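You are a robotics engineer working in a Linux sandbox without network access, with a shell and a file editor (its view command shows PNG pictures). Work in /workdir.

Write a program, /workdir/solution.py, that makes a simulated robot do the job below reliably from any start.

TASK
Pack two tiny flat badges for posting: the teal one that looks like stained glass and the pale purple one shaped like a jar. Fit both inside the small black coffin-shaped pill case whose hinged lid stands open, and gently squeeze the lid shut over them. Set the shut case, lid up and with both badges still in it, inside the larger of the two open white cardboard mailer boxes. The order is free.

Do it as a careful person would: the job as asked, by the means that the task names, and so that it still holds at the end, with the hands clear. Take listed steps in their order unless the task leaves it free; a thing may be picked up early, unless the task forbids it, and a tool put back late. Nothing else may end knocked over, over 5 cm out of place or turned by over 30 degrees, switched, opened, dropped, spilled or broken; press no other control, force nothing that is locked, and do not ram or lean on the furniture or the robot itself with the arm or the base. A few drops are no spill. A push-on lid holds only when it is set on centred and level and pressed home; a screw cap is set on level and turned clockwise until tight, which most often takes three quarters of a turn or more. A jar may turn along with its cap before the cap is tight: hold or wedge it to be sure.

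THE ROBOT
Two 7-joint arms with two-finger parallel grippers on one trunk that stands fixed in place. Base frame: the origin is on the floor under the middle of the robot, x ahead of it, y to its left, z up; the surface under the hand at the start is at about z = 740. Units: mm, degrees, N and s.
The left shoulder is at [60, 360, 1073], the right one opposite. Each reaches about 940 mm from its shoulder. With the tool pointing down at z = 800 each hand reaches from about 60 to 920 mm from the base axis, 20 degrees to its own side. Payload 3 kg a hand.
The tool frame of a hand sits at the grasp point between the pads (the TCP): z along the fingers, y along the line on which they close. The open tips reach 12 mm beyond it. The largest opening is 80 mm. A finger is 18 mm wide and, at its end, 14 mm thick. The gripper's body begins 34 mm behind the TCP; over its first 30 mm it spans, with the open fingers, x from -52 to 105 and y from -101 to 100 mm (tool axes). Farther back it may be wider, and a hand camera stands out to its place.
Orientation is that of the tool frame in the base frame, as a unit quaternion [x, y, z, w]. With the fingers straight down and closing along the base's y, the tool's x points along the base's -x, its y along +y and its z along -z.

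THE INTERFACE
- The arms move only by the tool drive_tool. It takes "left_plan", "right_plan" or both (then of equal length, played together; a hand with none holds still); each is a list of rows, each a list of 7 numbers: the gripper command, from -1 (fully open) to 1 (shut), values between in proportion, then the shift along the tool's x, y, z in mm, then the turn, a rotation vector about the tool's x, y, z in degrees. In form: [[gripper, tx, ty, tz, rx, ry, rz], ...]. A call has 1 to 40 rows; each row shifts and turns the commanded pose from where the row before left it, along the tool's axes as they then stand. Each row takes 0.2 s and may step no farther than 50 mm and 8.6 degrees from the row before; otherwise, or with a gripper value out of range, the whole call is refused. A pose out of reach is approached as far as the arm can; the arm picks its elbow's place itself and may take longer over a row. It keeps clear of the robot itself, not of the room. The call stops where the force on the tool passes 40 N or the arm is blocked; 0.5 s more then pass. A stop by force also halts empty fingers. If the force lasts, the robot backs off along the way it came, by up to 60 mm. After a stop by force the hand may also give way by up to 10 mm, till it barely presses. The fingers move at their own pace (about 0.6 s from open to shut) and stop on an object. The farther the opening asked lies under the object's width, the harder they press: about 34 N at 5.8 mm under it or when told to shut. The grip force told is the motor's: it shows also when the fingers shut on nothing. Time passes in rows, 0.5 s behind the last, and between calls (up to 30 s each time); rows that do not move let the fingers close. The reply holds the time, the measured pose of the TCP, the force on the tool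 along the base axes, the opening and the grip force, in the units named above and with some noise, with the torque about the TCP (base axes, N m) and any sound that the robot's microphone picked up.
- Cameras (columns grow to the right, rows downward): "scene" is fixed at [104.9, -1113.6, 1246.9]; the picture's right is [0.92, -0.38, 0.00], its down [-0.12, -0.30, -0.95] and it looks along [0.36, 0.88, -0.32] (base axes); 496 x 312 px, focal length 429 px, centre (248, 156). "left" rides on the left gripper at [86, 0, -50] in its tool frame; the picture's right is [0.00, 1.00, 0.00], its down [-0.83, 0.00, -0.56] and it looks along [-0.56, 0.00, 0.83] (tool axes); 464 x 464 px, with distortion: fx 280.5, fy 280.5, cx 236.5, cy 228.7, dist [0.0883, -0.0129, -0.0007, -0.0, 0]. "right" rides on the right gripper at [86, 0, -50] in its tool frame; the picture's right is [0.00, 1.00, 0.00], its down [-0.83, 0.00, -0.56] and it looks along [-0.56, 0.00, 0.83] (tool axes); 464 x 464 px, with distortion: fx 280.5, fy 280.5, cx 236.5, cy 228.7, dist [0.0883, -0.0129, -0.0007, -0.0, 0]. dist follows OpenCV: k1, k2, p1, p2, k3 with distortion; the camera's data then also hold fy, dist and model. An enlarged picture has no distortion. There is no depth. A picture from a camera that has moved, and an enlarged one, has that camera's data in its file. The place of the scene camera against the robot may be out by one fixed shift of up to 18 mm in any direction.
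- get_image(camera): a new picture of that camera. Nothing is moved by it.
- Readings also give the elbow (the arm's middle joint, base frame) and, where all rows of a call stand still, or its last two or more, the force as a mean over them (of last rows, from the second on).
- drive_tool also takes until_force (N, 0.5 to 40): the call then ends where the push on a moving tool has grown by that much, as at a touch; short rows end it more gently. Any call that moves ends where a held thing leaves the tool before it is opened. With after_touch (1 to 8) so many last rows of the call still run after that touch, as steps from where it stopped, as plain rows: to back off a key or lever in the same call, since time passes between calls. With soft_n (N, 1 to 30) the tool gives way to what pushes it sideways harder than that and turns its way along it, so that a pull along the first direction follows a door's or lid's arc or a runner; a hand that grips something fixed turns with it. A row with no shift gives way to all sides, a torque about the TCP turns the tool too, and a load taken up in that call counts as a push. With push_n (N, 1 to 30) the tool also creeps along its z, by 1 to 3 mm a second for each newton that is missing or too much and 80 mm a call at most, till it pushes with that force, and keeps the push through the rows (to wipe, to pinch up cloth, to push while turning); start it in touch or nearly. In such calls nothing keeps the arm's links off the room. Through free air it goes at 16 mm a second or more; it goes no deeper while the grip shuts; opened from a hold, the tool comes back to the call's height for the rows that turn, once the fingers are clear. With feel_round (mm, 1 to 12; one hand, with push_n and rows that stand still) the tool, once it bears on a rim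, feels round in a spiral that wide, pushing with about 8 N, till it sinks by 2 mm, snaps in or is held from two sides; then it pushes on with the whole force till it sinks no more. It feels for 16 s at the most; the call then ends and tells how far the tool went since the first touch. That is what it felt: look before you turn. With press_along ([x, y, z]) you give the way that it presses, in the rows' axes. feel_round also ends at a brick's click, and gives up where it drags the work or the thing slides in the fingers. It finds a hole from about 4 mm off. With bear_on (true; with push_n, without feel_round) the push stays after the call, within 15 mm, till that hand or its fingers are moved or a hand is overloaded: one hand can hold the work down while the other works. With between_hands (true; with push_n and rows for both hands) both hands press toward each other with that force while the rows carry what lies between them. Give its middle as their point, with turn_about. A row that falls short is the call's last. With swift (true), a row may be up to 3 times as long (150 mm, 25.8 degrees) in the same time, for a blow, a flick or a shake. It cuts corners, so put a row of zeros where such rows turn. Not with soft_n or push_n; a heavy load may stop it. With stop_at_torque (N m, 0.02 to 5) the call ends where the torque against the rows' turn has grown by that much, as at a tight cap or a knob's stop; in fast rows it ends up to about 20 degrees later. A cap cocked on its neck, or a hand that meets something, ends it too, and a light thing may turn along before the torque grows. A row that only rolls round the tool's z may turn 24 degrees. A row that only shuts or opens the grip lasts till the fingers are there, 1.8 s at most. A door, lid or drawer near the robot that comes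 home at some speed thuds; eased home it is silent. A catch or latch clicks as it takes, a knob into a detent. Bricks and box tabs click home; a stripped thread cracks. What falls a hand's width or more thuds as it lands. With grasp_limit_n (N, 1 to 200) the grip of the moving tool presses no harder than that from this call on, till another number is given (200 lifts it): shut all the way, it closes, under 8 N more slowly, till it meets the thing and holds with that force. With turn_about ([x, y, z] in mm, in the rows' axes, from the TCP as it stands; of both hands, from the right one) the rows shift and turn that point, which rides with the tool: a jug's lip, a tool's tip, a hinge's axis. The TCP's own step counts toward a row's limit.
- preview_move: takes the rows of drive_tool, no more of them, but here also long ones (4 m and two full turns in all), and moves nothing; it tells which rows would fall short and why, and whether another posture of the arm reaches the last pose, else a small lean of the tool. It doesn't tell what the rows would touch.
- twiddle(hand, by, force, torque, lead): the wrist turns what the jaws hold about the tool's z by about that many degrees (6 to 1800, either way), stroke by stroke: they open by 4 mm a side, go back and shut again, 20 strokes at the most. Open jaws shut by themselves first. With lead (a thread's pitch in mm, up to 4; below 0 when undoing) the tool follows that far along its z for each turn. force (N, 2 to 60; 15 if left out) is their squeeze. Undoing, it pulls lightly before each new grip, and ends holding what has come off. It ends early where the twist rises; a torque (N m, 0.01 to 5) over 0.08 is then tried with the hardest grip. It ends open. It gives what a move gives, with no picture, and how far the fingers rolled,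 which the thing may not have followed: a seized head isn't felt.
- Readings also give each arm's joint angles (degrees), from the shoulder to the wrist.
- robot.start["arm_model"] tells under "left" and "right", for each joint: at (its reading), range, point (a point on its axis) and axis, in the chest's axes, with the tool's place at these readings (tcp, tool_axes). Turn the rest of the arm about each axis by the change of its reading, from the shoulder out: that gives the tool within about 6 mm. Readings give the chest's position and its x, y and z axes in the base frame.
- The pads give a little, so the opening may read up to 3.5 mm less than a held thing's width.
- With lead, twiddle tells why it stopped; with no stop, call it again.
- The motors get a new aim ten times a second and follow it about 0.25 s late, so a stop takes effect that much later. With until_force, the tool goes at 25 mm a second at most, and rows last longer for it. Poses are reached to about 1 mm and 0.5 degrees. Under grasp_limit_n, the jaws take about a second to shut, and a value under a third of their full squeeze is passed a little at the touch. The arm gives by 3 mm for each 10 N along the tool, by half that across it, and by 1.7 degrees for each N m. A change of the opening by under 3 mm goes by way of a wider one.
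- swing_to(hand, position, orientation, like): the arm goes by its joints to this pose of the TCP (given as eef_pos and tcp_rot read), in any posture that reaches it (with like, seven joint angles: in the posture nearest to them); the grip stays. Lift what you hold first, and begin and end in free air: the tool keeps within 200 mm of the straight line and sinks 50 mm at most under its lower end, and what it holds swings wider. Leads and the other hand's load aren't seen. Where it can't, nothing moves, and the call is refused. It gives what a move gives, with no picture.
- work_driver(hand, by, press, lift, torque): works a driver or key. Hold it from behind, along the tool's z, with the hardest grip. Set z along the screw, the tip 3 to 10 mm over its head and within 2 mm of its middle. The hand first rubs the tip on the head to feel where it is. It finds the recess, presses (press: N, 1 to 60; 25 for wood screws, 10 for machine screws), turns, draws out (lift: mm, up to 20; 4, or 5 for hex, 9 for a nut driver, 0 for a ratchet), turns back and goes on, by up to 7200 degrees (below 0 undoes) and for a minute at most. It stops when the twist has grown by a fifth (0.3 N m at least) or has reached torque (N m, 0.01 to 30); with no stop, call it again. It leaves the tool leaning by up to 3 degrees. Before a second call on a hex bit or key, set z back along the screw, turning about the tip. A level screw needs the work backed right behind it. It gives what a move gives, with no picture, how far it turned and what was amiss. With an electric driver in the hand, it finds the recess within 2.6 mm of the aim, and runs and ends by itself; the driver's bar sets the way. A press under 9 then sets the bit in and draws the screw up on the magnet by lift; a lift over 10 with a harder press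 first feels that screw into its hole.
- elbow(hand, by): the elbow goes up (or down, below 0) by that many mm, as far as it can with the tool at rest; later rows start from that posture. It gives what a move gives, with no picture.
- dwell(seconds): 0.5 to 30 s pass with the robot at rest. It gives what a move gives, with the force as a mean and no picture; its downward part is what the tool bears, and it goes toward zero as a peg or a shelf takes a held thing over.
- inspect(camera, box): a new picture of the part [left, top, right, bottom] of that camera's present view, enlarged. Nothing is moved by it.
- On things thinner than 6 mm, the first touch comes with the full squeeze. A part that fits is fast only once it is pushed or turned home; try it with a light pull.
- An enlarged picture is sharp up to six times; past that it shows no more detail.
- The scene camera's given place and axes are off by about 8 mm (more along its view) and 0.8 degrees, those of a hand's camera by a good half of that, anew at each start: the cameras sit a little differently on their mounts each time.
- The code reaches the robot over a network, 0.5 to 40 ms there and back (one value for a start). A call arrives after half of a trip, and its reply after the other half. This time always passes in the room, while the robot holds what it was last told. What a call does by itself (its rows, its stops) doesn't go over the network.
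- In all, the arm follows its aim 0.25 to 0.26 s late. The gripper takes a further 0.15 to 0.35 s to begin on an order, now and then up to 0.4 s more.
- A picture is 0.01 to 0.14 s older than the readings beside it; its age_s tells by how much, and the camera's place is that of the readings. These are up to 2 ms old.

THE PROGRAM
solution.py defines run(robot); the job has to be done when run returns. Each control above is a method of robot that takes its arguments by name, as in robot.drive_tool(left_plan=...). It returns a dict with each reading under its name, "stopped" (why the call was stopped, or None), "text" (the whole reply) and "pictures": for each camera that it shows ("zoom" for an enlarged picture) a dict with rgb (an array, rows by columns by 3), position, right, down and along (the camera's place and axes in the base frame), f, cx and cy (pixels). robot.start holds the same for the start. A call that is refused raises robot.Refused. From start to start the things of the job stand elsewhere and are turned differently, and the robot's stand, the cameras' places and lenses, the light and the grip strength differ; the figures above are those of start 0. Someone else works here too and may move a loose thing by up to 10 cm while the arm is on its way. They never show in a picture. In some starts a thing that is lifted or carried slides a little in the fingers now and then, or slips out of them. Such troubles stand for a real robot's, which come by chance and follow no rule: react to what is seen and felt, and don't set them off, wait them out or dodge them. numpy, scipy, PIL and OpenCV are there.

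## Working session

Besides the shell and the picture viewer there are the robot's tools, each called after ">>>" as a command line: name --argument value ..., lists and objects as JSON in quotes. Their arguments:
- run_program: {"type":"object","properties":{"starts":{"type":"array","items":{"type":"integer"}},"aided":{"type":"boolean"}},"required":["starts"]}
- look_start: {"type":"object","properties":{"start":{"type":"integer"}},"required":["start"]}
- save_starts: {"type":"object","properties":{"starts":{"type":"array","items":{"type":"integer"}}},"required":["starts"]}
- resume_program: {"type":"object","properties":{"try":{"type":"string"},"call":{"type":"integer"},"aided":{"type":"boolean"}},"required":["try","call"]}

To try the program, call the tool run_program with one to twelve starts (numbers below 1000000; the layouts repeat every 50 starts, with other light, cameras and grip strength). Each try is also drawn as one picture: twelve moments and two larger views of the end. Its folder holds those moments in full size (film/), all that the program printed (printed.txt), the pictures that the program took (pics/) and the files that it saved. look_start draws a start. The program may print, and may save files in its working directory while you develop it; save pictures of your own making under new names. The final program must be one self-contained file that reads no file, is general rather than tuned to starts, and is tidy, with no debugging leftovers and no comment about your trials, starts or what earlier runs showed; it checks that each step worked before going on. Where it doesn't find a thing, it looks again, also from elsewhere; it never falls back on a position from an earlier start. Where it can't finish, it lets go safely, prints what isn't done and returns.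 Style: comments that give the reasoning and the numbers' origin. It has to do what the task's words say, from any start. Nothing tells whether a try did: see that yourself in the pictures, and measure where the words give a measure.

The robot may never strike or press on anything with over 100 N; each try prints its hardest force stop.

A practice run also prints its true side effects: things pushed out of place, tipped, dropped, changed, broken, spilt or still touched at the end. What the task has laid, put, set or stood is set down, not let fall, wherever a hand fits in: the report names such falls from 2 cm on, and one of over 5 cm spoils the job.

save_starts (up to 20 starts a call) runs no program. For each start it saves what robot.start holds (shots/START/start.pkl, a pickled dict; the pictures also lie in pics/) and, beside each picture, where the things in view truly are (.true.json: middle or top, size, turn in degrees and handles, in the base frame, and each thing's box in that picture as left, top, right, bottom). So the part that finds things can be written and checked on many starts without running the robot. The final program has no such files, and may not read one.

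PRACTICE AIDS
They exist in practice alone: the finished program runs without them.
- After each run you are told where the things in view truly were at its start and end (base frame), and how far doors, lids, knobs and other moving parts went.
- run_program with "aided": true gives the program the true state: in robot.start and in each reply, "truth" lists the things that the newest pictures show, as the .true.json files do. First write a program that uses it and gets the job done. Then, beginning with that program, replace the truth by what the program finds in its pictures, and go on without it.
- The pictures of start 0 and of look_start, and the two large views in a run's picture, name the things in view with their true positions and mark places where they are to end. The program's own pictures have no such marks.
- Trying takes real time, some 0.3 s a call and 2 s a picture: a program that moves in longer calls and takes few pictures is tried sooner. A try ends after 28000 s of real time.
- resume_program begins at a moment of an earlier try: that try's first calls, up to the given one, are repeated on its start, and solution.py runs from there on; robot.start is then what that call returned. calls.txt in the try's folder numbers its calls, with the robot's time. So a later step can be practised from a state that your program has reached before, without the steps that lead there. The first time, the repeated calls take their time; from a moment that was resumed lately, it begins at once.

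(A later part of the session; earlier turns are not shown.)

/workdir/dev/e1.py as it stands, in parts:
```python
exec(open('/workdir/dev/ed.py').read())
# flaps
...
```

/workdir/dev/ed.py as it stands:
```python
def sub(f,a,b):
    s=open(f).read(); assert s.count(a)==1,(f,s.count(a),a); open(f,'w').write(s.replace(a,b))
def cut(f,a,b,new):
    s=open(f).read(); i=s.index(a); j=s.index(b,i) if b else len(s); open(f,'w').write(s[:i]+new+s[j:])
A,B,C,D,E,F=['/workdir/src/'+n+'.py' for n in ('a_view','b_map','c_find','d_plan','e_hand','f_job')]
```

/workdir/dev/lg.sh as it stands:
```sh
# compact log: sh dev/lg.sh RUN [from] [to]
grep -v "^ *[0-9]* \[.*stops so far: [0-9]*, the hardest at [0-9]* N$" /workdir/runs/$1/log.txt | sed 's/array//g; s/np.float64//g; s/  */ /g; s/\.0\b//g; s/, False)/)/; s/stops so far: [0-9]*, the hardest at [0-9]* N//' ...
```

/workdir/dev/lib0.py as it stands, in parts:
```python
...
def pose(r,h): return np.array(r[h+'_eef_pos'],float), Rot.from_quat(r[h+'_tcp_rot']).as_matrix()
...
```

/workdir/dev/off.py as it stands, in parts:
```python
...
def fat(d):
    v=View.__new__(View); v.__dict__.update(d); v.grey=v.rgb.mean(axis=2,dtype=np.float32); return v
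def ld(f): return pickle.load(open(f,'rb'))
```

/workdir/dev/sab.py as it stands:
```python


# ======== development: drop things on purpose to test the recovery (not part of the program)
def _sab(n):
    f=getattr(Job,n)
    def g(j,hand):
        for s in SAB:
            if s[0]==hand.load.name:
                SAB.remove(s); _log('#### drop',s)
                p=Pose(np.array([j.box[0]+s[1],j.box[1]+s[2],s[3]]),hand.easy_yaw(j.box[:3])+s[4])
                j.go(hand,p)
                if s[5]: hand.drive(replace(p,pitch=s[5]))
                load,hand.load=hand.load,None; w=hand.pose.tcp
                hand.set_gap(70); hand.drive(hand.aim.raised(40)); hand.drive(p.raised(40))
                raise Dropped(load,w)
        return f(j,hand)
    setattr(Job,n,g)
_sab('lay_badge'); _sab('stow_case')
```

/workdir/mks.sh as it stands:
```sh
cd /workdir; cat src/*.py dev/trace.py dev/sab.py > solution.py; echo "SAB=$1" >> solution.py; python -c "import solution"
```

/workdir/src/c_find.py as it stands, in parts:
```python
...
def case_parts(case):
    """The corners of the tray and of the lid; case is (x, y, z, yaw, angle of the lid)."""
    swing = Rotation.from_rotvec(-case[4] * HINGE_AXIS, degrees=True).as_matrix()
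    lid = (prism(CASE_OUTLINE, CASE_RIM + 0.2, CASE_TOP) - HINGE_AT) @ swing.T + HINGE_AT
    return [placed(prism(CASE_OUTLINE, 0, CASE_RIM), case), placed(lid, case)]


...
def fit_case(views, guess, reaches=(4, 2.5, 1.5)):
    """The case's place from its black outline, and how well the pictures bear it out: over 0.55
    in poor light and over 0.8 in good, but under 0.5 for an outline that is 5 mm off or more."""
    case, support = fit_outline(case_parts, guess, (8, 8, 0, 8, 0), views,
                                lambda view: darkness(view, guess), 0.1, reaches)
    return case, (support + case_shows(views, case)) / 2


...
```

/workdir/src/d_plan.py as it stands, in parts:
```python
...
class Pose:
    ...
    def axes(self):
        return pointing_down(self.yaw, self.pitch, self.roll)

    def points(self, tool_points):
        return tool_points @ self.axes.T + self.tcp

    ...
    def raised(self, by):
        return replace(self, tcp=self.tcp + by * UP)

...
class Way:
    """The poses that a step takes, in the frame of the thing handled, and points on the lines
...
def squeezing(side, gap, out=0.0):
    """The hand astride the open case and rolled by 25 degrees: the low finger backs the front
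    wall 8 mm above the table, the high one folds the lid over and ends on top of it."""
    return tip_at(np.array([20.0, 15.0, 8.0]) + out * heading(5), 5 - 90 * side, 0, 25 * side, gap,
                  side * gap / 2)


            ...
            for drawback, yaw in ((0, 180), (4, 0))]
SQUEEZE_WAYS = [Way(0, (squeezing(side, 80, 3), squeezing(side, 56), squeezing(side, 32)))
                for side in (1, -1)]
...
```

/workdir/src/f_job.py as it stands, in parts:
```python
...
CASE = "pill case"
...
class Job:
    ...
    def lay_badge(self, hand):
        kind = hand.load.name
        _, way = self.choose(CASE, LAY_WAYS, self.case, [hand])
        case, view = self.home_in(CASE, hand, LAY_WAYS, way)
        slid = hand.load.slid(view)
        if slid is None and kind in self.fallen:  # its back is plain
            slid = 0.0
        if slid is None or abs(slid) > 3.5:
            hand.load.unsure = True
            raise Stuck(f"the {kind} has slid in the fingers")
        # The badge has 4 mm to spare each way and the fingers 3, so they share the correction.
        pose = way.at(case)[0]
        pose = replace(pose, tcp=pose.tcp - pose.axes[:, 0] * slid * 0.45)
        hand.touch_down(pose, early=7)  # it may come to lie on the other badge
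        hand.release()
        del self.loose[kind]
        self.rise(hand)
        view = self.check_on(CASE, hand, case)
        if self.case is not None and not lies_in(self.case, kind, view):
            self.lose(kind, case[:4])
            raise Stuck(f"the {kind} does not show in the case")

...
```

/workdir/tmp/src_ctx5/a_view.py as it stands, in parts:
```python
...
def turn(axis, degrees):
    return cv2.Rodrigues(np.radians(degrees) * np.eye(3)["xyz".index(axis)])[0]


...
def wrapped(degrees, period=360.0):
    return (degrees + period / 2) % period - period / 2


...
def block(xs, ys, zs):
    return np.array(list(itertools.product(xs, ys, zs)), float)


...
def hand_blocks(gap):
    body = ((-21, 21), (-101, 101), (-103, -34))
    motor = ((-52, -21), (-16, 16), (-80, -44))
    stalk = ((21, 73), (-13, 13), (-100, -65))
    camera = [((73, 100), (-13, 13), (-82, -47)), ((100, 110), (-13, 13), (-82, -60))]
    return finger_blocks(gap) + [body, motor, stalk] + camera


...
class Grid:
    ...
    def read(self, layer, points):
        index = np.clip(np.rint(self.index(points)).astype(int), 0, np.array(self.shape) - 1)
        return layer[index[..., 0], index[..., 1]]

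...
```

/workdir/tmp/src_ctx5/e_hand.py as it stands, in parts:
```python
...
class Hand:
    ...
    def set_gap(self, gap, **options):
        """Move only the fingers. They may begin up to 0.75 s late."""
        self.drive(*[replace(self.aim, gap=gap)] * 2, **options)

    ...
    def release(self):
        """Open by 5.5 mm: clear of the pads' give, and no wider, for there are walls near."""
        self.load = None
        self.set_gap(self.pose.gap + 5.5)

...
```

>>> run_program --starts '[135,105,122,103]' --aided true

```text
start 135: the program ran to its end; ended at 290 s after 169 calls; force stops 0; side effects: none; picture: runs/023_start135/film.png
truly, at the start (base frame, mm): stained glass badge middle [477.0, -280.0, 741.0], turned -124.0 degrees; hinged pill case middle [671.0, 107.0, 748.0], turned -32.0 degrees; skull jar badge middle [497.0, -25.0, 741.0], turned 90.0 degrees; pill case lid middle [644.0, 123.0, 772.0], turned to 115.0 degrees (shut 0.0, open 115.0); large white mailer box top [800.0, -161.0, 762.0], turned -132.0 degrees; sealed tube of pins middle [686.0, 267.0, 756.0], turned -65.0 degrees; pen button middle [579.0, 247.0, 746.0], slid to -0.0 (shut 0.0, open 5.0); plush bat middle [777.0, 236.0, 793.0]; bookmark middle [535.0, 223.0, 745.0], turned -90.0 degrees; skull charm middle [571.0, 284.0, 743.0], turned -90.0 degrees; string doll middle [708.0, 235.0, 752.0], turned -90.0 degrees; skeleton leg middle [642.0, 336.0, 753.0], turned to 9.3 degrees (shut -45.0, open 45.0); zombie charm middle [587.0, 314.0, 741.0], turned -90.0 degrees; spider pen middle [506.0, 252.0, 747.0], turned -95.0 degrees; skeleton arm middle [700.0, 325.0, 753.0], turned to 0.8 degrees (shut -45.0, open 45.0); skeleton leg middle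 [638.0, 361.0, 754.0], turned to -15.0 degrees (shut -45.0, open 45.0)
truly, at the end (base frame, mm): hinged pill case middle [810.0, -155.0, 770.0], turned -26.0 degrees; pill case lid middle [810.0, -153.0, 781.0], turned to -0.0 degrees (shut 0.0, open 115.0); coffin box lid middle [509.0, 398.0, 782.0], turned -90.0 degrees; printed zip pouch middle [505.0, 556.0, 756.0], its own corners [[448.0, 641.0, 753.0], [420.0, 480.0, 754.0], [598.0, 451.0, 759.0], [607.0, 683.0, 757.0]], 97% lying open; coffin box middle [509.0, 398.0, 759.0], turned -90.0 degrees; cat keychain middle [501.0, -548.0, 742.0], turned -90.0 degrees; ghost earrings on card middle [485.0, 343.0, 747.0], turned -90.0 degrees; key ring middle [554.0, -556.0, 742.0], turned to 0.0 degrees (shut -80.0, open 80.0); postage stamp badge middle [600.0, -450.0, 741.0], turned -90.0 degrees; sticky note pack middle [510.0, 296.0, 744.0], turned -90.0 degrees; rag doll charm middle [592.0, 353.0, 747.0], turned -90.0 degrees; skeleton sock middle [517.0, 669.0, 747.0], its own corners [[449.0, 697.0, 741.0], [394.0, 567.0, 738.0], [679.0, 652.0, 747.0], [691.0, 720.0, 742.0]], 100% lying open; potion bottle ornament middle [647.0, 428.0, 748.0], turned -90.0 degrees; zombie charm middle [587.0, 314.0, 741.0], turned -90.0 degrees; spider pen middle [506.0, 252.0, 747.0], turned -95.0 degrees; skull charm middle [571.0, 284.0, 743.0], turned -90.0 degrees
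truly, parts that move: pill case lid turns from 0 (shut) to 115 (open) degrees: 115 at the start, 0 to 115 on the way, -0 at the end; pen button slides from 0 (shut) to 5 (open) mm: -0 at the start, -0 to -0 on the way, -0 at the end; skeleton leg turns from -45 (shut) to 45 (open) degrees: 9.3 at the start, 9.3 to 9.3 on the way, 9.3 at the end; skeleton arm turns from -45 (shut) to 45 (open) degrees: 0.8 at the start, 0.8 to 0.8 on the way, 0.8 at the end; skeleton leg turns from -45 (shut) to 45 (open) degrees: -15 at the start, -15 to -15 on the way, -15 at the end; skeleton leg turns from -45 (shut) to 45 (open) degrees: -15 at the start, -15 to 9.3 on the way, -15 at the end; key ring turns from -80 (shut) to 80 (open) degrees: -0.1 at the start, -0.1 to 0 on the way, 0 at the end; tuck of the large white mailer box turns from 0 (shut) to 90 (open) degrees: 86 at the start, 86 to 86 on the way, 86 at the end
Setback: the right hand met something at [658. 108. 762.].
Done.

start 105: the program ran to its end; ended at 297 s after 174 calls; force stops 0; side effects: none; picture: runs/023_start105/film.png
truly, at the start (base frame, mm): stained glass badge middle [324.0, -185.0, 741.0], turned -104.0 degrees; hinged pill case middle [517.0, 89.0, 748.0], turned -41.0 degrees; skull jar badge middle [398.0, -30.0, 741.0], turned -137.0 degrees; pill case lid middle [493.0, 109.0, 772.0], turned to 115.0 degrees (shut 0.0, open 115.0); large white mailer box top [700.0, -161.0, 762.0], turned -132.0 degrees; plush bat middle [677.0, 236.0, 793.0]; right dust flap of the large white mailer box middle [637.0, -227.0, 844.0], turned to 125.0 degrees (shut 0.0, open 200.0); string doll middle [608.0, 235.0, 752.0], turned -90.0 degrees; sealed tube of pins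 middle [586.0, 267.0, 756.0], turned -65.0 degrees; melting skull figurine middle [743.0, 86.0, 800.0], turned -90.0 degrees; tuck of the brown mailer box middle [795.0, -334.0, 884.0], turned to 78.0 degrees (shut 0.0, open 90.0); skeleton arm middle [600.0, 325.0, 753.0], turned to 0.8 degrees (shut -45.0, open 45.0); jointed skeleton toy middle [601.0, 375.0, 774.0], turned -90.0 degrees; rose skull figurine middle [776.0, 347.0, 792.0], turned -90.0 degrees; wrapped planner middle [617.0, 327.0, 746.0], turned -90.0 degrees; skeleton leg middle [542.0, 336.0, 753.0], turned to 9.3 degrees (shut -45.0, open 45.0)
truly, at the end (base frame, mm): hinged pill case middle [704.0, -165.0, 770.0], turned -25.0 degrees; pill case lid middle [704.0, -163.0, 781.0], turned to -0.0 degrees (shut 0.0, open 115.0); coffin box lid middle [409.0, 398.0, 782.0], turned -90.0 degrees; printed zip pouch middle [405.0, 556.0, 756.0], its own corners [[348.0, 641.0, 753.0], [320.0, 480.0, 754.0], [498.0, 451.0, 759.0], [507.0, 683.0, 757.0]], 97% lying open; coffin box middle [409.0, 398.0, 759.0], turned -90.0 degrees; cat keychain middle [401.0, -548.0, 742.0], turned -90.0 degrees; key ring middle [454.0, -556.0, 742.0], turned to 0.0 degrees (shut -80.0, open 80.0); postage stamp badge middle [500.0, -450.0, 741.0], turned -90.0 degrees; potion bottle ornament middle [547.0, 428.0, 748.0], turned -90.0 degrees; ghost earrings on card middle [385.0, 343.0, 747.0], turned -90.0 degrees; rag doll charm middle [492.0, 353.0, 747.0], turned -90.0 degrees; skeleton hand on backing card middle [563.0, 565.0, 743.0], turned -90.0 degrees; power key of the postal scale middle [614.0, -495.0, 759.0], slid to -0.0 (shut 0.0, open 2.0); jointed skeleton toy middle [601.0, 375.0, 774.0], turned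 -90.0 degrees; back long flap of the tall grey carton middle [622.0, 786.0, 976.0], turned to 91.0 degrees (shut 0.0, open 200.0); sticky note pack middle [410.0, 296.0, 744.0], turned -90.0 degrees
truly, parts that move: pill case lid turns from 0 (shut) to 115 (open) degrees: 115 at the start, -0 to 115 on the way, -0 at the end; right dust flap of the large white mailer box turns from 0 (shut) to 200 (open) degrees: 125 at the start, 125 to 125 on the way, 125 at the end; tuck of the brown mailer box turns from 0 (shut) to 90 (open) degrees: 78 at the start, 78 to 78 on the way, 78 at the end; skeleton arm turns from -45 (shut) to 45 (open) degrees: 0.8 at the start, 0 to 0.8 on the way, 0 at the end; skeleton leg turns from -45 (shut) to 45 (open) degrees: 9.3 at the start, -15 to 9.3 on the way, -15 at the end; skeleton leg turns from -45 (shut) to 45 (open) degrees: 9.3 at the start, 9.3 to 9.3 on the way, 9.3 at the end; skeleton leg turns from -45 (shut) to 45 (open) degrees: -15 at the start, -15 to -15 on the way, -15 at the end; key ring turns from -80 (shut) to 80 (open) degrees: -0.1 at the start, -0.1 to 0 on the way, 0 at the end
Done.

start 122: the program ran to its end; ended at 300 s after 187 calls; force stops 0; side effects: none; picture: runs/023_start122/film.png
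truly, at the start (base frame, mm): stained glass badge middle [437.0, -8.0, 741.0], turned -162.0 degrees; hinged pill case middle [567.0, 90.0, 748.0], turned -111.0 degrees; skull jar badge middle [436.0, -157.0, 741.0], turned 50.0 degrees; pill case lid middle [578.0, 120.0, 772.0], turned to 115.0 degrees (shut 0.0, open 115.0); large white mailer box top [750.0, -161.0, 762.0], turned -132.0 degrees; right dust flap of the large white mailer box middle [687.0, -227.0, 844.0], turned to 125.0 degrees (shut 0.0, open 200.0); lid of the large white mailer box middle [672.0, -90.0, 817.0], turned to 192.4 degrees (shut 0.0, open 205.0); tuck of the brown mailer box middle [845.0, -334.0, 884.0], turned to 78.0 degrees (shut 0.0, open 90.0); large white mailer box middle [750.0, -161.0, 794.0], turned -132.0 degrees; left dust flap of the large white mailer box middle [804.0, -99.0, 848.0], turned to 96.0 degrees (shut 0.0, open 200.0); tuck of the large white mailer box middle [628.0, -50.0, 806.0], turned to 86.0 degrees (shut 0.0, open 90.0); small coffin box lid middle [685.0, -389.0, 772.0], turned -90.0 degrees; right dust flap of the brown mailer box middle [778.0, -396.0, 810.0], turned to 96.0 degrees (shut 0.0, open 200.0); lid of the brown mailer box middle [845.0, -344.0, 834.0], turned to 104.0 degrees (shut 0.0, open 205.0); gridded measuring board middle [714.0, -135.0, 752.0], turned -85.0 degrees; small coffin box middle [685.0, -389.0, 755.0], turned -90.0 degrees
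truly, at the end (base frame, mm): stained glass badge middle [757.0, -162.0, 768.0], turned 139.0 degrees; hinged pill case middle [754.0, -164.0, 770.0], turned -25.0 degrees; skull jar badge middle [752.0, -156.0, 766.0], turned 166.0 degrees; pill case lid middle [753.0, -162.0, 781.0], turned to -0.0 degrees (shut 0.0, open 115.0); printed zip pouch middle [455.0, 556.0, 756.0], its own corners [[398.0, 641.0, 753.0], [370.0, 480.0, 754.0], [548.0, 451.0, 759.0], [557.0, 683.0, 757.0]], 97% lying open; cat keychain middle [451.0, -548.0, 742.0], turned -90.0 degrees; key ring middle [504.0, -556.0, 742.0], turned to 0.0 degrees (shut -80.0, open 80.0); postage stamp badge middle [550.0, -450.0, 741.0], turned -90.0 degrees; rag doll charm middle [542.0, 353.0, 747.0], turned -90.0 degrees; potion bottle ornament middle [597.0, 428.0, 748.0], turned -90.0 degrees; potion bottle ornament middle [603.0, 444.0, 744.0], turned -90.0 degrees; skeleton leg middle [588.0, 361.0, 754.0], turned to -15.0 degrees (shut -45.0, open 45.0); skeleton sock middle [467.0, 669.0, 747.0], its own corners [[399.0, 697.0, 741.0], [344.0, 567.0, 738.0], [629.0, 652.0, 747.0], [641.0, 720.0, 742.0]], 100% lying open; potion bottle ornament middle [635.0, 432.0, 746.0], turned -90.0 degrees; skeleton hand on backing card middle [613.0, 564.0, 743.0], turned -90.0 degrees; zombie charm middle [537.0, 314.0, 741.0], turned -90.0 degrees
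truly, parts that move: pill case lid turns from 0 (shut) to 115 (open) degrees: 115 at the start, 0 to 115 on the way, -0 at the end; right dust flap of the large white mailer box turns from 0 (shut) to 200 (open) degrees: 125 at the start, 125 to 125 on the way, 125 at the end; lid of the large white mailer box turns from 0 (shut) to 205 (open) degrees: 192.4 at the start, 192.4 to 192.5 on the way, 192.5 at the end; tuck of the brown mailer box turns from 0 (shut) to 90 (open) degrees: 78 at the start, 78 to 78 on the way, 78 at the end; left dust flap of the large white mailer box turns from 0 (shut) to 200 (open) degrees: 96 at the start, 96 to 96 on the way, 96 at the end; tuck of the large white mailer box turns from 0 (shut) to 90 (open) degrees: 86 at the start, 86 to 86 on the way, 86 at the end; right dust flap of the brown mailer box turns from 0 (shut) to 200 (open) degrees: 96 at the start, 96 to 96 on the way, 96 at the end; lid of the brown mailer box turns from 0 (shut) to 205 (open) degrees: 104 at the start, 104 to 104 on the way, 104 at the end
Setback: the right hand met something at [600. 120. 784.].
Done.

start 103: the program ran to its end; ended at 349 s after 209 calls; force stops 1, the hardest at 40 N; side effects: none; picture: runs/023_start103/film.png
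truly, at the start (base frame, mm): stained glass badge middle [530.0, -320.0, 741.0], turned -175.0 degrees; hinged pill case middle [628.0, 120.0, 748.0], turned -58.0 degrees; skull jar badge middle [432.0, -6.0, 741.0], turned -11.0 degrees; pill case lid middle [611.0, 146.0, 772.0], turned to 115.0 degrees (shut 0.0, open 115.0); large white mailer box top [750.0, -161.0, 762.0], turned -132.0 degrees; right dust flap of the large white mailer box middle [687.0, -227.0, 844.0], turned to 125.0 degrees (shut 0.0, open 200.0); plush bat middle [727.0, 236.0, 793.0]; sealed tube of pins middle [636.0, 267.0, 756.0], turned -65.0 degrees; pen button middle [529.0, 247.0, 746.0], slid to -0.0 (shut 0.0, open 5.0); string doll middle [658.0, 235.0, 752.0], turned -90.0 degrees; skeleton leg middle [592.0, 336.0, 753.0], turned to 9.3 degrees (shut -45.0, open 45.0); skeleton arm middle [650.0, 325.0, 753.0], turned to 0.8 degrees (shut -45.0, open 45.0); skull charm middle [521.0, 284.0, 743.0], turned -90.0 degrees; bookmark middle [485.0, 223.0, 745.0], turned -90.0 degrees; skeleton leg middle [588.0, 361.0, 754.0], turned to -15.0 degrees (shut -45.0, open 45.0); zombie charm middle [537.0, 314.0, 741.0], turned -90.0 degrees
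truly, at the end (base frame, mm): stained glass badge middle [756.0, -159.0, 766.0], turned -47.0 degrees; hinged pill case middle [753.0, -164.0, 770.0], turned -25.0 degrees; skull jar badge middle [758.0, -160.0, 769.0], turned -14.0 degrees; pill case lid middle [753.0, -163.0, 781.0], turned to -0.0 degrees (shut 0.0, open 115.0); coffin box lid middle [459.0, 398.0, 782.0], turned -90.0 degrees; printed zip pouch middle [455.0, 556.0, 756.0], its own corners [[398.0, 641.0, 753.0], [370.0, 480.0, 754.0], [548.0, 451.0, 759.0], [557.0, 683.0, 757.0]], 97% lying open; coffin box middle [459.0, 398.0, 759.0], turned -90.0 degrees; cat keychain middle [451.0, -548.0, 742.0], turned -90.0 degrees; key ring middle [504.0, -556.0, 742.0], turned to 0.0 degrees (shut -80.0, open 80.0); ghost earrings on card middle [435.0, 343.0, 747.0], turned -90.0 degrees; postage stamp badge middle [550.0, -450.0, 741.0], turned -90.0 degrees; rag doll charm middle [542.0, 353.0, 747.0], turned -90.0 degrees; potion bottle ornament middle [597.0, 428.0, 748.0], turned -90.0 degrees; sticky note pack middle [460.0, 296.0, 744.0], turned -90.0 degrees; skeleton sock middle [467.0, 669.0, 747.0], its own corners [[399.0, 697.0, 741.0], [344.0, 567.0, 738.0], [629.0, 652.0, 747.0], [641.0, 720.0, 742.0]], 100% lying open; skeleton hand on backing card middle [613.0, 564.0, 743.0], turned -90.0 degrees
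truly, parts that move: pill case lid turns from 0 (shut) to 115 (open) degrees: 115 at the start, 0 to 115 on the way, -0 at the end; right dust flap of the large white mailer box turns from 0 (shut) to 200 (open) degrees: 125 at the start, 125 to 125 on the way, 125 at the end; pen button slides from 0 (shut) to 5 (open) mm: -0 at the start, -0 to -0 on the way, -0 at the end; skeleton leg turns from -45 (shut) to 45 (open) degrees: 9.3 at the start, 9.3 to 9.3 on the way, 9.3 at the end; skeleton arm turns from -45 (shut) to 45 (open) degrees: 0.8 at the start, 0.8 to 0.8 on the way, 0.8 at the end; skeleton leg turns from -45 (shut) to 45 (open) degrees: -15 at the start, -15 to -15 on the way, -15 at the end; skeleton leg turns from -45 (shut) to 45 (open) degrees: -15 at the start, -15 to 9.3 on the way, 9.3 at the end; key ring turns from -80 (shut) to 80 (open) degrees: -0.1 at the start, -0.1 to 0 on the way, 0 at the end
Done.
```

```bash
cd /workdir && grep -B12 -A6 "passed its limit" runs/023_start103/log.txt | cut -c1-190; echo; grep -B6 -A9 "met something" runs/023_start135/log.txt | cut -c1-190;echo; grep -B6 -A9 "met something" runs/023_start122/log.txt | cut -c1-190; grep -h -A7 "nudge_badge" runs/023*/log.txt | grep -v lies_in | cut -c1-150
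```

```text
#108 look_round jar badge
   lies_in False ([408.0, -28.0, 741.0], -65.0, 0, False)
   lies_in False ([408.0, -28.0, 741.0], -65.0, 0, False)
   lies_in False ([408.0, -28.0, 741.0], -65.0, 0, False)
   117 sight jar badge [406.8 -27.5 740.  -89.1]  ([408.0, -28.0, 741.0], -65.0, 0, False)
#117 pick_badge jar badge left
   122 sight jar badge [408.3 -26.3 740.  -89.1]  ([408.0, -28.0, 741.0], -65.0, 0, False)
   way 0 5 38
      126 [409.6, -27.1, 753.3] 37.5 stopped in row 14 (lef..touch
   grip [409.6 -27.1 753.3] 15.7
#130 put_down left
      135 [400.7, -25.5, 753.1] 15.7 stopped in row 16 (lef..touch
      137 [400.4, -25.2, 753.1] 28.4 stopped in row 1 (left hand): the force on the tool passed its limit at 40 N (the readings are from after the stop); the commanded pose is now the measur
   140 sight jar badge [401.  -24.9 740.  -89.1]  ([401.0, -27.0, 741.0], -71.0, 0, False)
#140 pick_badge jar badge left
   143 sight jar badge [400.9 -25.2 740.  -89.1]  ([401.0, -27.0, 741.0], -71.0, 0, False)
   way 0 5 38
      147 [400.4, -26.3, 753.1] 38.6 stopped in row 13 (lef..touch
   grip [400.5 -26.3 753.2] 15.9

#0 survey
   [669.8 107.1 740.  321.  115. ] {'teal badge': array([ 476.1, -280.9,  740. ,   59.7]), 'jar badge': array([496.2, -25.9, 740. ,  61.9])} [ 800.2 -160.9  761.9   47.8]
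   drag ('right', 180, 0.0, 0.0, 20, (array([657.8, 107.1, 740. , 321. , 115. ]), array([645.8, 107.1, 740. , 321. , 115. ])))
#48 slide_case right
   51 sight pill case [669.6 107.  740.  321.1 115. ] 0.86 ([671.0, 107.0, 748.0], -32.0, 0, 115.0)
      57 [658.3, 108.1, 761.7] 43.7 stopped in row 2 (righ..touch
   !! the right hand met something at [658. 108. 762.]
#57 pick_badge teal badge right
   60 sight teal badge [ 476.2 -281.6  740.    59.7]  ([477.0, -280.0, 741.0], -124.0, 0, False)
   way 0 0 38
      64 [476.5, -282.2, 752.6] 37.8 stopped in row 12 (rig..touch
   grip [ 476.5 -282.2  752.6] 18.5
#68 lay_badge right
   way right 180 0.0 0.0 26 26
   71 sight pill case [656.5 107.2 740.  321.4 115. ] 0.82 ([658.0, 107.0, 748.0], -32.0, 0, 115.0)
   slid -0.5

   136 sight pill case [582.4 120.  740.  228.4 115. ] 0.92 ([583.0, 120.0, 748.0], -125.0, 0, 115.0)
   lies_in True ([587.0, 118.0, 746.0], 38.0, 1, False)
#136 squeeze_lid
   way right -85 0 25 80 15
   141 sight pill case [585.4 122.1 740.  227.9 115. ] 0.82 ([583.0, 120.0, 748.0], -125.0, 0, 115.0)
      144 [600.1, 120.1, 783.7] 79.8 stopped in row 7 (righ..touch
   !! the right hand met something at [600. 120. 784.]
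#144 squeeze_lid
   way right 95 0 -25 80 17
   147 sight pill case [586.8 121.9 740.  227.9 115. ] 0.79 ([584.0, 121.0, 748.0], -125.0, 0, 115.0)
      156 [592.2, 107.7, 768.9] 42.7 heard: click
   160 sight pill case [584.  127.  740.  225.4   0. ] 0.96 ([583.0, 125.0, 748.0], -128.0, 0, 0.0)
#160 lift_case
   way right 81 0.0 0.0 58 18
   163 sight pill case [583.6 126.9 740.  224.9   0. ] 0.76 ([583.0, 125.0, 748.0], -128.0, 0, 0.0)
   grip [589.6 124.5 761.6] 40.3
#61 nudge_badge teal badge
   nudge ('right', 75, 0, 0.0, array([ 521. , -344.7,  740. ,   50.5]))
      67 [529.2, -321.1, 755.3] 0.1 stopped in row 14 (rig..touch
#70 look_round teal badge
   79 sight teal badge [ 521.2 -339.4  740.    39.3]  ([522.0, -340.0, 741.0], -142.0, 0, False)
--
#101 nudge_badge jar badge
   nudge ('right', 120, -4, 2.0, array([407.8, -29.7, 740. , -79.9]))
      105 [432.4, -6.4, 755.1] 0.0 stopped in row 16 (rig..touch
#108 look_round jar badge
   117 sight jar badge [406.8 -27.5 740.  -89.1]  ([408.0, -28.0, 741.0], -65.0, 0, False)
--
#85 nudge_badge jar badge
   nudge ('right', 45, 0, 0.0, array([374.7, -52.4, 740. ,  64.5]))
      91 [398.4, -29.4, 754.3] 0.0 stopped in row 14 (rig..touch
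#94 look_round jar badge
   103 sight jar badge [374.6 -52.1 740.   63.7]  ([375.0, -52.0, 741.0], -99.0, 0, False)
--
#96 nudge_badge teal badge
   nudge ('right', 75, -15, 9.5, array([412.7, -32.9, 740. ,  50.1]))
      100 [436.7, -9.6, 757.2] 0.1 stopped in row 11 (rig..touch
#103 look_round teal badge
   112 sight teal badge [414.5 -31.4 740.   37.4]  ([414.0, -32.0, 741.0], -138.0, 0, False)
--
#79 nudge_badge jar badge
   nudge ('left', 210, 0, 0.0, array([472.2, -49.9, 740. ,  86.9]))
      85 [497.0, -26.0, 754.2] 0.2 stopped in row 15 (lef..touch
#88 look_round jar badge
   99 sight jar badge [471.6 -49.2 740.  -79.8]  ([473.0, -48.0, 741.0], 114.0, 0, False)
```

```bash
cd /workdir && cat > dev/a5.py <<'E'
exec(open('/workdir/dev/off.py').read())
import collections
R=collections.defaultdict(list)
for f in sorted(sum([glob.glob(f'runs/{p}*/*_sight.pkl') for p in sys.argv[1:]],[])):
    name,vs,near,r,t=ld(f)
    if name!=CASE or r is None or not t or len(vs)>1 or np.hypot(*(r[:2]-t[0][:2]))>15: continue
    v=fat(vs[0]); tilt=np.degrees(np.arccos(-v.axes[2,2]))
    e=(r[:2]-t[0][:2])@turn('z',r[3])[:2,:2]; en=(near[:2]-t[0][:2])@turn('z',r[3])[:2,:2]
    R[(round(tilt/12),r[4])].append(np.r_[e,wrapped(r[3]-t[1]+6.6),en])
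    if tilt>18 and r[4]>0: print(f[5:25],e.round(1),en.round(1),round(wrapped(r[3]-t[1]+6.6),1),round(fit_case([v],r,(1.5,))[1],2))
for k,a in R.items(): a=np.array(a); print(k,len(a),np.median(a,0),a.std(0),np.abs(a-np.median(a,0)).max(0))
E
python dev/a5.py 014 016 023
```

```text
014_start13/128_sigh [-1.3 -0.9] [-1.  -0.5] 0.4 0.75
014_start16/191_sigh [-0.3  1.1] [-1.8 -0.1] 1.1 0.78
014_start21/110_sigh [-0.8 -0.3] [-0.3  0.1] 0.3 0.8
014_start33/244_sigh [-1.3  0.2] [-1.5 -0.9] -0.1 0.72
014_start38/127_sigh [-2.2 -0.1] [-2.1  0.6] 0.6 0.71
016_start53/134_sigh [-1.6 -0.1] [-0.7 -0.7] -0.5 0.89
016_start58/135_sigh [-1.3 -0.5] [-1.1  0.6] -0.5 0.95
016_start59/179_sigh [-0.9  0.2] [-1.1 -1.2] -0.9 0.81
016_start72/198_sigh [-1.4 -0.6] [-1.5  0. ] -0.4 0.86
023_start103/167_sig [-2.2 -0.8] [-2.2  0.1] 0.0 0.86
023_start105/130_sig [-1.1 -0.1] [-0.8 -0.4] -0.2 0.88
023_start122/141_sig [-3.2  0.4] [ 0.4 -0.4] -0.5 0.82
023_start122/147_sig [-2.6  1.4] [-1.8  0.3] -0.5 0.79
023_start135/126_sig [-1.2 -0.8] [-0.7 -0.5] 0.4 0.75
(0, np.float64(115.0)) 201 [-0.89 -0.39 -0.05 -1.01 -0.64] [0.72 0.73 0.44 3.06 5.99] [ 1.87  5.88  2.15  8.88 24.05]
(2, np.float64(115.0)) 14 [-1.31 -0.11 -0.15 -1.12 -0.28] [0.74 0.67 0.52 0.7  0.52] [1.89 1.55 1.2  1.54 0.93]
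(2, np.float64(0.0)) 13 [-0.8  -0.08  0.08  0.61  1.9 ] [0.69 0.78 0.65 0.73 1.28] [1.26 1.66 1.69 1.5  2.95]
(0, np.float64(0.0)) 36 [-1.1   0.21  0.29 -1.01  0.25] [ 0.46  1.38 28.92  0.97  1.45] [  1.53   6.36 175.92   3.23   5.92]
(1, np.float64(115.0)) 2 [-2.15 -0.64  0.08  3.45 -7.05] [0.18 0.22 0.39 4.81 6.87] [0.18 0.22 0.39 4.81 6.87]
```

```bash
cd /workdir && cat > /tmp/t.py <<'E'
exec(open('/workdir/dev/off.py').read())
tray,lid=map(distance_to,case_parts((0,0,0,0,115)))
for out in (3,4,5,6):
  for side in (1,-1):
    p=squeezing(side,80,out); P=np.vstack([block(*[np.linspace(a,b,9) for a,b in r]) for r in hand_blocks(80)])
    W=np.vstack([p.raised(z).points(P) for z in range(0,40,2)])
    print(out,side,round(tray(W).min(),1),round(lid(W).min(),1))
E
python /tmp/t.py
```

```text
3 1 2.0 0.3
3 -1 2.0 0.3
4 1 3.0 -0.3
4 -1 3.0 -0.3
5 1 3.9 -1.0
5 -1 3.9 -1.0
6 1 4.9 -1.6
6 -1 4.9 -1.6
```

```bash
cd /workdir && cat > /tmp/p5.py <<'E'
exec(open('/workdir/dev/ed.py').read())
sub(D,'''SQUEEZE_WAYS = [Way(0, (squeezing(side, 80, 3),''','''# Coming down 4.5 mm out, the fingertips pass the front rim and the lid's edge with 3.5 to spare.
SQUEEZE_WAYS = [Way(0, (squeezing(side, 80, 4.5),''')
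sub(F,'''        hand.release()
        hand.set_gap(pose.gap)
''','''        hand.release()
''')
E
python /tmp/p5.py; sh mks.sh "[(TEAL,-330,-60,800,-20,70),(JAR,-150,-40,800,0,0),(CASE,-320,-80,800,0,0)]"
```

```text
(no output)
```

>>> run_program --starts '[118,125]' --aided true

```text
start 118: the program ran to its end; ended at 379 s after 270 calls; force stops 0; side effects: none; picture: runs/024_start118/film.png
truly, at the start (base frame, mm): hinged pill case middle [589.0, 94.0, 748.0], turned -3.0 degrees; pill case lid middle [558.0, 95.0, 772.0], turned to 115.0 degrees (shut 0.0, open 115.0); large white mailer box top [750.0, -161.0, 762.0], turned -132.0 degrees; right dust flap of the large white mailer box middle [687.0, -227.0, 844.0], turned to 125.0 degrees (shut 0.0, open 200.0); tuck of the brown mailer box middle [845.0, -334.0, 884.0], turned to 78.0 degrees (shut 0.0, open 90.0); lid of the large white mailer box middle [672.0, -90.0, 817.0], turned to 192.4 degrees (shut 0.0, open 205.0); left dust flap of the large white mailer box middle [804.0, -99.0, 848.0], turned to 96.0 degrees (shut 0.0, open 200.0); large white mailer box middle [750.0, -161.0, 794.0], turned -132.0 degrees; lid of the brown mailer box middle [845.0, -344.0, 834.0], turned to 104.0 degrees (shut 0.0, open 205.0); right dust flap of the brown mailer box middle [778.0, -396.0, 810.0], turned to 96.0 degrees (shut 0.0, open 200.0); small coffin box lid middle [685.0, -389.0, 772.0], turned -90.0 degrees; tuck of the large white mailer box middle [628.0, -50.0, 806.0], turned to 86.0 degrees (shut 0.0, open 90.0); gridded measuring board middle [714.0, -135.0, 752.0], turned -85.0 degrees; small coffin box middle [685.0, -389.0, 755.0], turned -90.0 degrees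; plush bat middle [727.0, 236.0, 793.0]; sealed tube of pins middle [636.0, 267.0, 756.0], turned -65.0 degrees
truly, at the end (base frame, mm): hinged pill case middle [589.0, 94.0, 748.0], turned -3.0 degrees; pill case lid middle [558.0, 95.0, 772.0], turned to 115.0 degrees (shut 0.0, open 115.0); coffin box lid middle [459.0, 398.0, 782.0], turned -90.0 degrees; printed zip pouch middle [455.0, 556.0, 756.0], its own corners [[398.0, 641.0, 753.0], [370.0, 480.0, 754.0], [548.0, 451.0, 759.0], [557.0, 683.0, 757.0]], 97% lying open; coffin box middle [459.0, 398.0, 759.0], turned -90.0 degrees; cat keychain middle [451.0, -548.0, 742.0], turned -90.0 degrees; key ring middle [504.0, -556.0, 742.0], turned to 0.0 degrees (shut -80.0, open 80.0); ghost earrings on card middle [435.0, 343.0, 747.0], turned -90.0 degrees; postage stamp badge middle [550.0, -450.0, 741.0], turned -90.0 degrees; rag doll charm middle [542.0, 353.0, 747.0], turned -90.0 degrees; potion bottle ornament middle [597.0, 428.0, 748.0], turned -90.0 degrees; potion bottle ornament middle [603.0, 444.0, 744.0], turned -90.0 degrees; sticky note pack middle [460.0, 296.0, 744.0], turned -90.0 degrees; skeleton leg middle [588.0, 361.0, 754.0], turned to -15.0 degrees (shut -45.0, open 45.0); potion bottle ornament middle [635.0, 432.0, 746.0], turned -90.0 degrees; skeleton hand on backing card middle [613.0, 564.0, 743.0], turned -90.0 degrees
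truly, parts that move: pill case lid turns from 0 (shut) to 115 (open) degrees: 115 at the start, 115 to 115 on the way, 115 at the end; right dust flap of the large white mailer box turns from 0 (shut) to 200 (open) degrees: 125 at the start, 125 to 125 on the way, 125 at the end; tuck of the brown mailer box turns from 0 (shut) to 90 (open) degrees: 78 at the start, 78 to 78 on the way, 78 at the end; lid of the large white mailer box turns from 0 (shut) to 205 (open) degrees: 192.4 at the start, 192.4 to 192.4 on the way, 192.4 at the end; left dust flap of the large white mailer box turns from 0 (shut) to 200 (open) degrees: 96 at the start, 96 to 96 on the way, 96 at the end; lid of the brown mailer box turns from 0 (shut) to 205 (open) degrees: 104 at the start, 104 to 104 on the way, 104 at the end; right dust flap of the brown mailer box turns from 0 (shut) to 200 (open) degrees: 96 at the start, 96 to 96 on the way, 96 at the end; tuck of the large white mailer box turns from 0 (shut) to 90 (open) degrees: 86 at the start, 86 to 86 on the way, 86 at the end
Setback: the teal badge slipped out of the fingers.
Not done: the teal badge was not found; the teal badge is not in the case; the jar badge is not in the case; the lid is not shut; the case is not in the mailer.

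start 125: the program ran to its end; ended at 867 s after 575 calls; force stops 0; side effects: white mailer box flap was changed; picture: runs/024_start125/film.png
truly, at the start (base frame, mm): stained glass badge middle [465.0, -393.0, 741.0], turned -132.0 degrees; hinged pill case middle [607.0, 129.0, 748.0], turned 129.0 degrees; skull jar badge middle [350.0, -107.0, 741.0], turned -152.0 degrees; pill case lid middle [627.0, 105.0, 772.0], turned to 115.0 degrees (shut 0.0, open 115.0); large white mailer box top [700.0, -161.0, 762.0], turned -132.0 degrees; right dust flap of the large white mailer box middle [637.0, -227.0, 844.0], turned to 125.0 degrees (shut 0.0, open 200.0); plush bat middle [677.0, 236.0, 793.0]; lid of the large white mailer box middle [622.0, -90.0, 817.0], turned to 192.4 degrees (shut 0.0, open 205.0); sealed tube of pins middle [586.0, 267.0, 756.0], turned -65.0 degrees; jointed skeleton toy middle [601.0, 375.0, 774.0], turned -90.0 degrees; skeleton leg middle [542.0, 336.0, 753.0], turned to 9.3 degrees (shut -45.0, open 45.0); skeleton arm middle [600.0, 325.0, 753.0], turned to 0.8 degrees (shut -45.0, open 45.0); skeleton leg middle [538.0, 361.0, 754.0], turned to -15.0 degrees (shut -45.0, open 45.0); string doll middle [608.0, 235.0, 752.0], turned -90.0 degrees; tuck of the large white mailer box middle [578.0, -50.0, 806.0], turned to 86.0 degrees (shut 0.0, open 90.0); wrapped planner middle [617.0, 327.0, 746.0], turned -90.0 degrees
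truly, at the end (base frame, mm): coffin box lid middle [409.0, 398.0, 782.0], turned -90.0 degrees; printed zip pouch middle [405.0, 556.0, 756.0], its own corners [[348.0, 641.0, 753.0], [320.0, 480.0, 754.0], [498.0, 451.0, 759.0], [507.0, 683.0, 757.0]], 97% lying open; coffin box middle [409.0, 398.0, 759.0], turned -90.0 degrees; cat keychain middle [401.0, -548.0, 742.0], turned -90.0 degrees; key ring middle [454.0, -556.0, 742.0], turned to 0.0 degrees (shut -80.0, open 80.0); postage stamp badge middle [500.0, -450.0, 741.0], turned -90.0 degrees; potion bottle ornament middle [547.0, 428.0, 748.0], turned -90.0 degrees; ghost earrings on card middle [385.0, 343.0, 747.0], turned -90.0 degrees; potion bottle ornament middle [553.0, 444.0, 744.0], turned -90.0 degrees; rag doll charm middle [492.0, 353.0, 747.0], turned -90.0 degrees; skeleton leg middle [538.0, 361.0, 754.0], turned to -15.0 degrees (shut -45.0, open 45.0); potion bottle ornament middle [585.0, 432.0, 746.0], turned -90.0 degrees; skeleton hand on backing card middle [563.0, 565.0, 743.0], turned -90.0 degrees; power key of the postal scale middle [614.0, -495.0, 759.0], slid to -0.0 (shut 0.0, open 2.0); skeleton arm middle [597.0, 401.0, 756.0], turned to 0.0 degrees (shut -45.0, open 45.0); skeleton leg middle [542.0, 336.0, 753.0], turned to 9.3 degrees (shut -45.0, open 45.0)
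truly, parts that move: pill case lid turns from 0 (shut) to 115 (open) degrees: 115 at the start, 0 to 115 on the way, -0 at the end; right dust flap of the large white mailer box turns from 0 (shut) to 200 (open) degrees: 125 at the start, 98.7 to 125 on the way, 98.7 at the end; lid of the large white mailer box turns from 0 (shut) to 205 (open) degrees: 192.4 at the start, 192.4 to 192.6 on the way, 192.6 at the end; skeleton leg turns from -45 (shut) to 45 (open) degrees: 9.3 at the start, 9.3 to 9.3 on the way, 9.3 at the end; skeleton arm turns from -45 (shut) to 45 (open) degrees: 0.8 at the start, 0 to 0.8 on the way, 0 at the end; skeleton leg turns from -45 (shut) to 45 (open) degrees: -15 at the start, -15 to -15 on the way, -15 at the end; tuck of the large white mailer box turns from 0 (shut) to 90 (open) degrees: 86 at the start, 86 to 86 on the way, 86 at the end; skeleton arm turns from -45 (shut) to 45 (open) degrees: 0.8 at the start, 0.8 to 0.8 on the way, 0.8 at the end
Setback: the teal badge slipped out of the fingers.
Setback: the teal badge does not show in the case.
Setback: the jar badge slipped out of the fingers.
Setback: no hand has room at the teal badge.
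The teal badge shows nowhere else, so it lies in the case, hidden or face down.
Setback: the pill case slipped out of the fingers.
Setback: the mailer is not where it was.
Setback: the mailer is not where it was.
Setback: the mailer is not where it was.
Done.
```

```bash
cd /workdir && sh dev/lg.sh 024_start118 | grep -v lies_in; sh dev/lg.sh 024_start125 | grep -v "lies_in F"
```

```text
#0 survey
 [586.9 94.5 740. 350.3 115. ] {'teal badge': ([ 409.4, -243.9, 740. , -49.1]), 'jar badge': ([ 377.1, -139.5, 740. , 17. ])} [ 749.9 -160.9 759.3 47.8]
#48 pick_badge teal badge right
 51 sight teal badge [ 409.2 -243.1 740. -49.1] ([411, -243, 741], -53, 0)
 way 0 0 38
 55 [408.8, -243.2, 752.1] 38.5 stopped in row 12 (rig..touch
 grip [ 409.3 -242.8 752.6] 18.1
#### drop ('teal badge', -330, -60, 800, -20, 70)
 63 [420.1, -220.9, 799.4] 69.8 heard: thud
#65 look_round teal badge
 74 sight teal badge None ([158, -79, 55], 142, 90)
#74 survey
 fallen None
 [586.5 94.4 740. 350.5 115. ] {'teal badge': None, 'jar badge': ([ 377.4, -139.5, 740. , 15.8])} [ 750. -160.9 759.5 47.8]
#122 survey
 [587. 94.5 740. 350.5 115. ] {'teal badge': None, 'jar badge': ([ 376.4, -139.5, 740. , 15.1])} [ 750. -160.7 759.4 47.8]
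#170 survey
 [586.9 94.4 740. 350.3 115. ] {'teal badge': None, 'jar badge': ([ 376.8, -138.7, 740. , 17.5])} [ 750.1 -161.3 759.6 47.8]
#218 survey
 fallen None
 [586.8 94.5 740. 350.5 115. ] {'teal badge': None, 'jar badge': ([ 377.4, -140. , 740. , 17.5])} [ 749.8 -161. 759.9 47.8]
#0 survey
 [607.6 127.1 740. 121.9 115. ] {'teal badge': ([ 465.5, -393. , 740. , 50.2]), 'jar badge': ([ 350.1, -107.7, 740. , 13. ])} [ 700.9 -160.8 761.4 47.7]
#48 pick_badge teal badge right
 51 sight teal badge [ 465. -394. 740. 50.2] ([465, -393, 741], -132, 0)
 way 0 0 38
 55 [465.1, -394.2, 752.3] 37.7 stopped in row 12 (rig..touch
 grip [ 465.1 -394.2 752.4] 18.3
#### drop ('teal badge', -330, -60, 800, -20, 70)
#65 look_round teal badge
 74 sight teal badge [ 317.3 -262.8 740. 36.1] ([317, -263, 741], 36, 180)
#74 pick_badge teal badge right
 77 sight teal badge [ 317.4 -262.9 740. 36.1] ([317, -263, 741], 36, 180)
 way 0 0 38
 81 [317.1, -262.3, 752.4] 38.3 stopped in row 11 (rig..touch
 grip [ 317.6 -262.7 752.4] 18.4
#85 lay_badge right
 way right 0 0 0 26 10
 88 sight pill case [608.4 127.7 740. 122.1 115. ] 0.92 ([607, 129, 748], 129, 0, 115)
 slid 0.5
 92 [603.8, 125.9, 755.3] 18.4 stopped in row 24 (rig..touch
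 96 sight pill case [608.4 127.2 740. 122.1 115. ] 0.9 ([606, 129, 748], 129, 0, 115)
 !! the teal badge does not show in the case
#96 look_round teal badge
 107 sight teal badge None ([604, 125, 744], 122, 180)
#107 survey
 [607.4 126.8 740. 121.7 115. ] {'jar badge': ([ 350.4, -107. , 740. , 11.4]), 'teal badge': ([ 739. , -348.4, 740. , 54. ])} [ 700.5 -160.9 761.9 47.6]
#155 pick_badge jar badge right
 158 sight jar badge [ 349.7 -107.8 740. 11.4] ([350, -107, 741], -152, 0)
 way 0 0 38
 162 [349.2, -107.5, 752.3] 37.7 stopped in row 12 (rig..touch
 grip [ 349.1 -107.4 752.3] 15.5
#### drop ('jar badge', -150, -40, 800, 0, 0)
#171 look_round jar badge
 180 sight jar badge None ([551, -201, 760], -99, 0)
#180 survey
 fallen [ 551. -200.7 763. 68.7]
 [607.3 126.9 740. 121.8 115. ] {'jar badge': ([ 551. , -200.7, 763. , 68.7]), 'teal badge': ([ 738.7, -349.6, 740. , 59.7])} [ 701.4 -160.1 762.1 227.8]
#228 pick_badge jar badge right
 way -15 -5 38
 232 [552.7, -200.2, 772.2] 38.2 stopped in row 34 (rig..touch
 grip [ 552.7 -200.3 772.3] 15.7
#236 lay_badge right
 way right 0 0 0 26 10
 239 sight pill case [608.1 127.3 740. 122.1 115. ] 0.92 ([606, 129, 748], 129, 0, 115)
 slid None
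 243 [604.2, 124.3, 758.3] 15.7 stopped in row 18 (rig..touch
 247 sight pill case [608.3 127.2 740. 122.1 115. ] 0.91 ([606, 129, 748], 129, 0, 115)
 lies_in True ([605, 123, 747], -39, 0)
#247 nudge_badge teal badge
 nudge None
 !! no hand has room at the teal badge
#247 survey
 fallen None
 [607.4 127. 740. 121.8 115. ] {} [ 701.3 -160.3 761.7 227.8]
#295 squeeze_lid
 way right -85 0 25 80 35
 298 sight pill case [608.8 127.5 740. 122.3 115. ] 0.91 ([606, 129, 748], 129, 0, 115)
 307 [594.1, 125.3, 767.9] 41.7 heard: click
 311 sight pill case [611.2 126.2 740. 122.2 0. ] 0.83 ([610, 127, 748], 129, 0, 0.1)
#311 lift_case
 way right 81 0 0 58 6
 314 sight pill case [610.4 126.2 740. 122.4 0. ] 0.78 ([610, 127, 748], 129, 0, 0.1)
 grip [607. 122.1 762.1] 40
#### drop ('pill case', -320, -80, 800, 0, 0)
#326 look_round pill case
 in box False ([384, -247, 748], -13, 0, -0)
 in box False ([384, -247, 748], -13, 0, -0)
 in box False ([384, -247, 748], -13, 0, -0)
 335 sight pill case [ 383.4 -247. 740. 340.5 0. ] 0.94 ([384, -247, 748], -13, 0, -0)
#335 lift_case
 way right 81 0 0 58 20
 338 sight pill case [ 384. -246.8 740. 340.6 0. ] 0.89 ([384, -247, 748], -13, 0, -0)
 grip [ 383.1 -241.5 761.7] 40.2
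#345 stow_case right
 349 box (([ 703.6, -158. , 762.4, 227.9]), (0.42857142857142855))
 !! the mailer is not where it was
#349 put_down right
 354 [383.6, -241.5, 762] 40.2 stopped in row 18 (rig..touch
 358 sight pill case [ 385. -247.3 740. 340.3 0. ] 0.89 ([385, -248, 748], -13, 0, 0)
#358 survey
 [ 383.6 -247.8 740. 340.5 0. ] {} [ 701.3 -160.3 762. 227.9]
#406 lift_case
 way right 81 0 0 58 20
 409 sight pill case [ 384.7 -247.4 740. 340.3 0. ] 0.9 ([385, -248, 748], -13, 0, 0)
 grip [ 384.6 -243.1 762.3] 40
#416 stow_case right
 420 box (([ 701.6, -160.7, 762.5, 227.9]), (0.379746835443038))
 !! the mailer is not where it was
#420 put_down right
 425 [384.6, -241.2, 762.6] 40 stopped in row 15 (rig..touch
 429 sight pill case [ 386. -246.6 740. 339.9 0. ] 0.91 ([386, -247, 748], -14, 0, 0)
#429 survey
 [ 385.2 -246.5 740. 340.1 0. ] {} [ 701.5 -160.6 762.2 227.9]
#477 lift_case
 way right 81 0 0 58 18
 480 sight pill case [ 385.8 -246.3 740. 339.9 0. ] 0.9 ([386, -247, 748], -14, 0, 0)
 grip [ 384.8 -240.2 763.6] 40
#487 stow_case right
 491 box (([ 703.8, -158.2, 762. , 228. ]), (0.37662337662337664))
 !! the mailer is not where it was
#491 put_down right
 496 [385.7, -239.7, 763.8] 40 stopped in row 15 (rig..touch
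 500 sight pill case [ 386.3 -246.1 740. 340. 0. ] 0.9 ([386, -247, 748], -14, 0, -0)
#500 survey
 [ 385.4 -246.7 740. 340.4 0. ] {} [ 701.4 -160.4 762. 47.8]
#548 lift_case
 way right 81 0 0 58 18
 551 sight pill case [ 386.3 -246.3 740. 340.1 0. ] 0.88 ([386, -247, 748], -14, 0, -0)
 grip [ 386.8 -241.3 762.3] 40.1
#558 stow_case right
 562 box (([ 701.6, -160.5, 761.5, 48.1]), (0.7671232876712328))
 slid 0.5
 564 box (([ 701.5, -160.3, 761.9, 48.2]), (0.6666666666666666))
 slid 0
 567 [706, -155.5, 797.9] 40.1 stopped in row 20 (rig..touch
 in box True ([704, -165, 770], -25, 0, -0)
```

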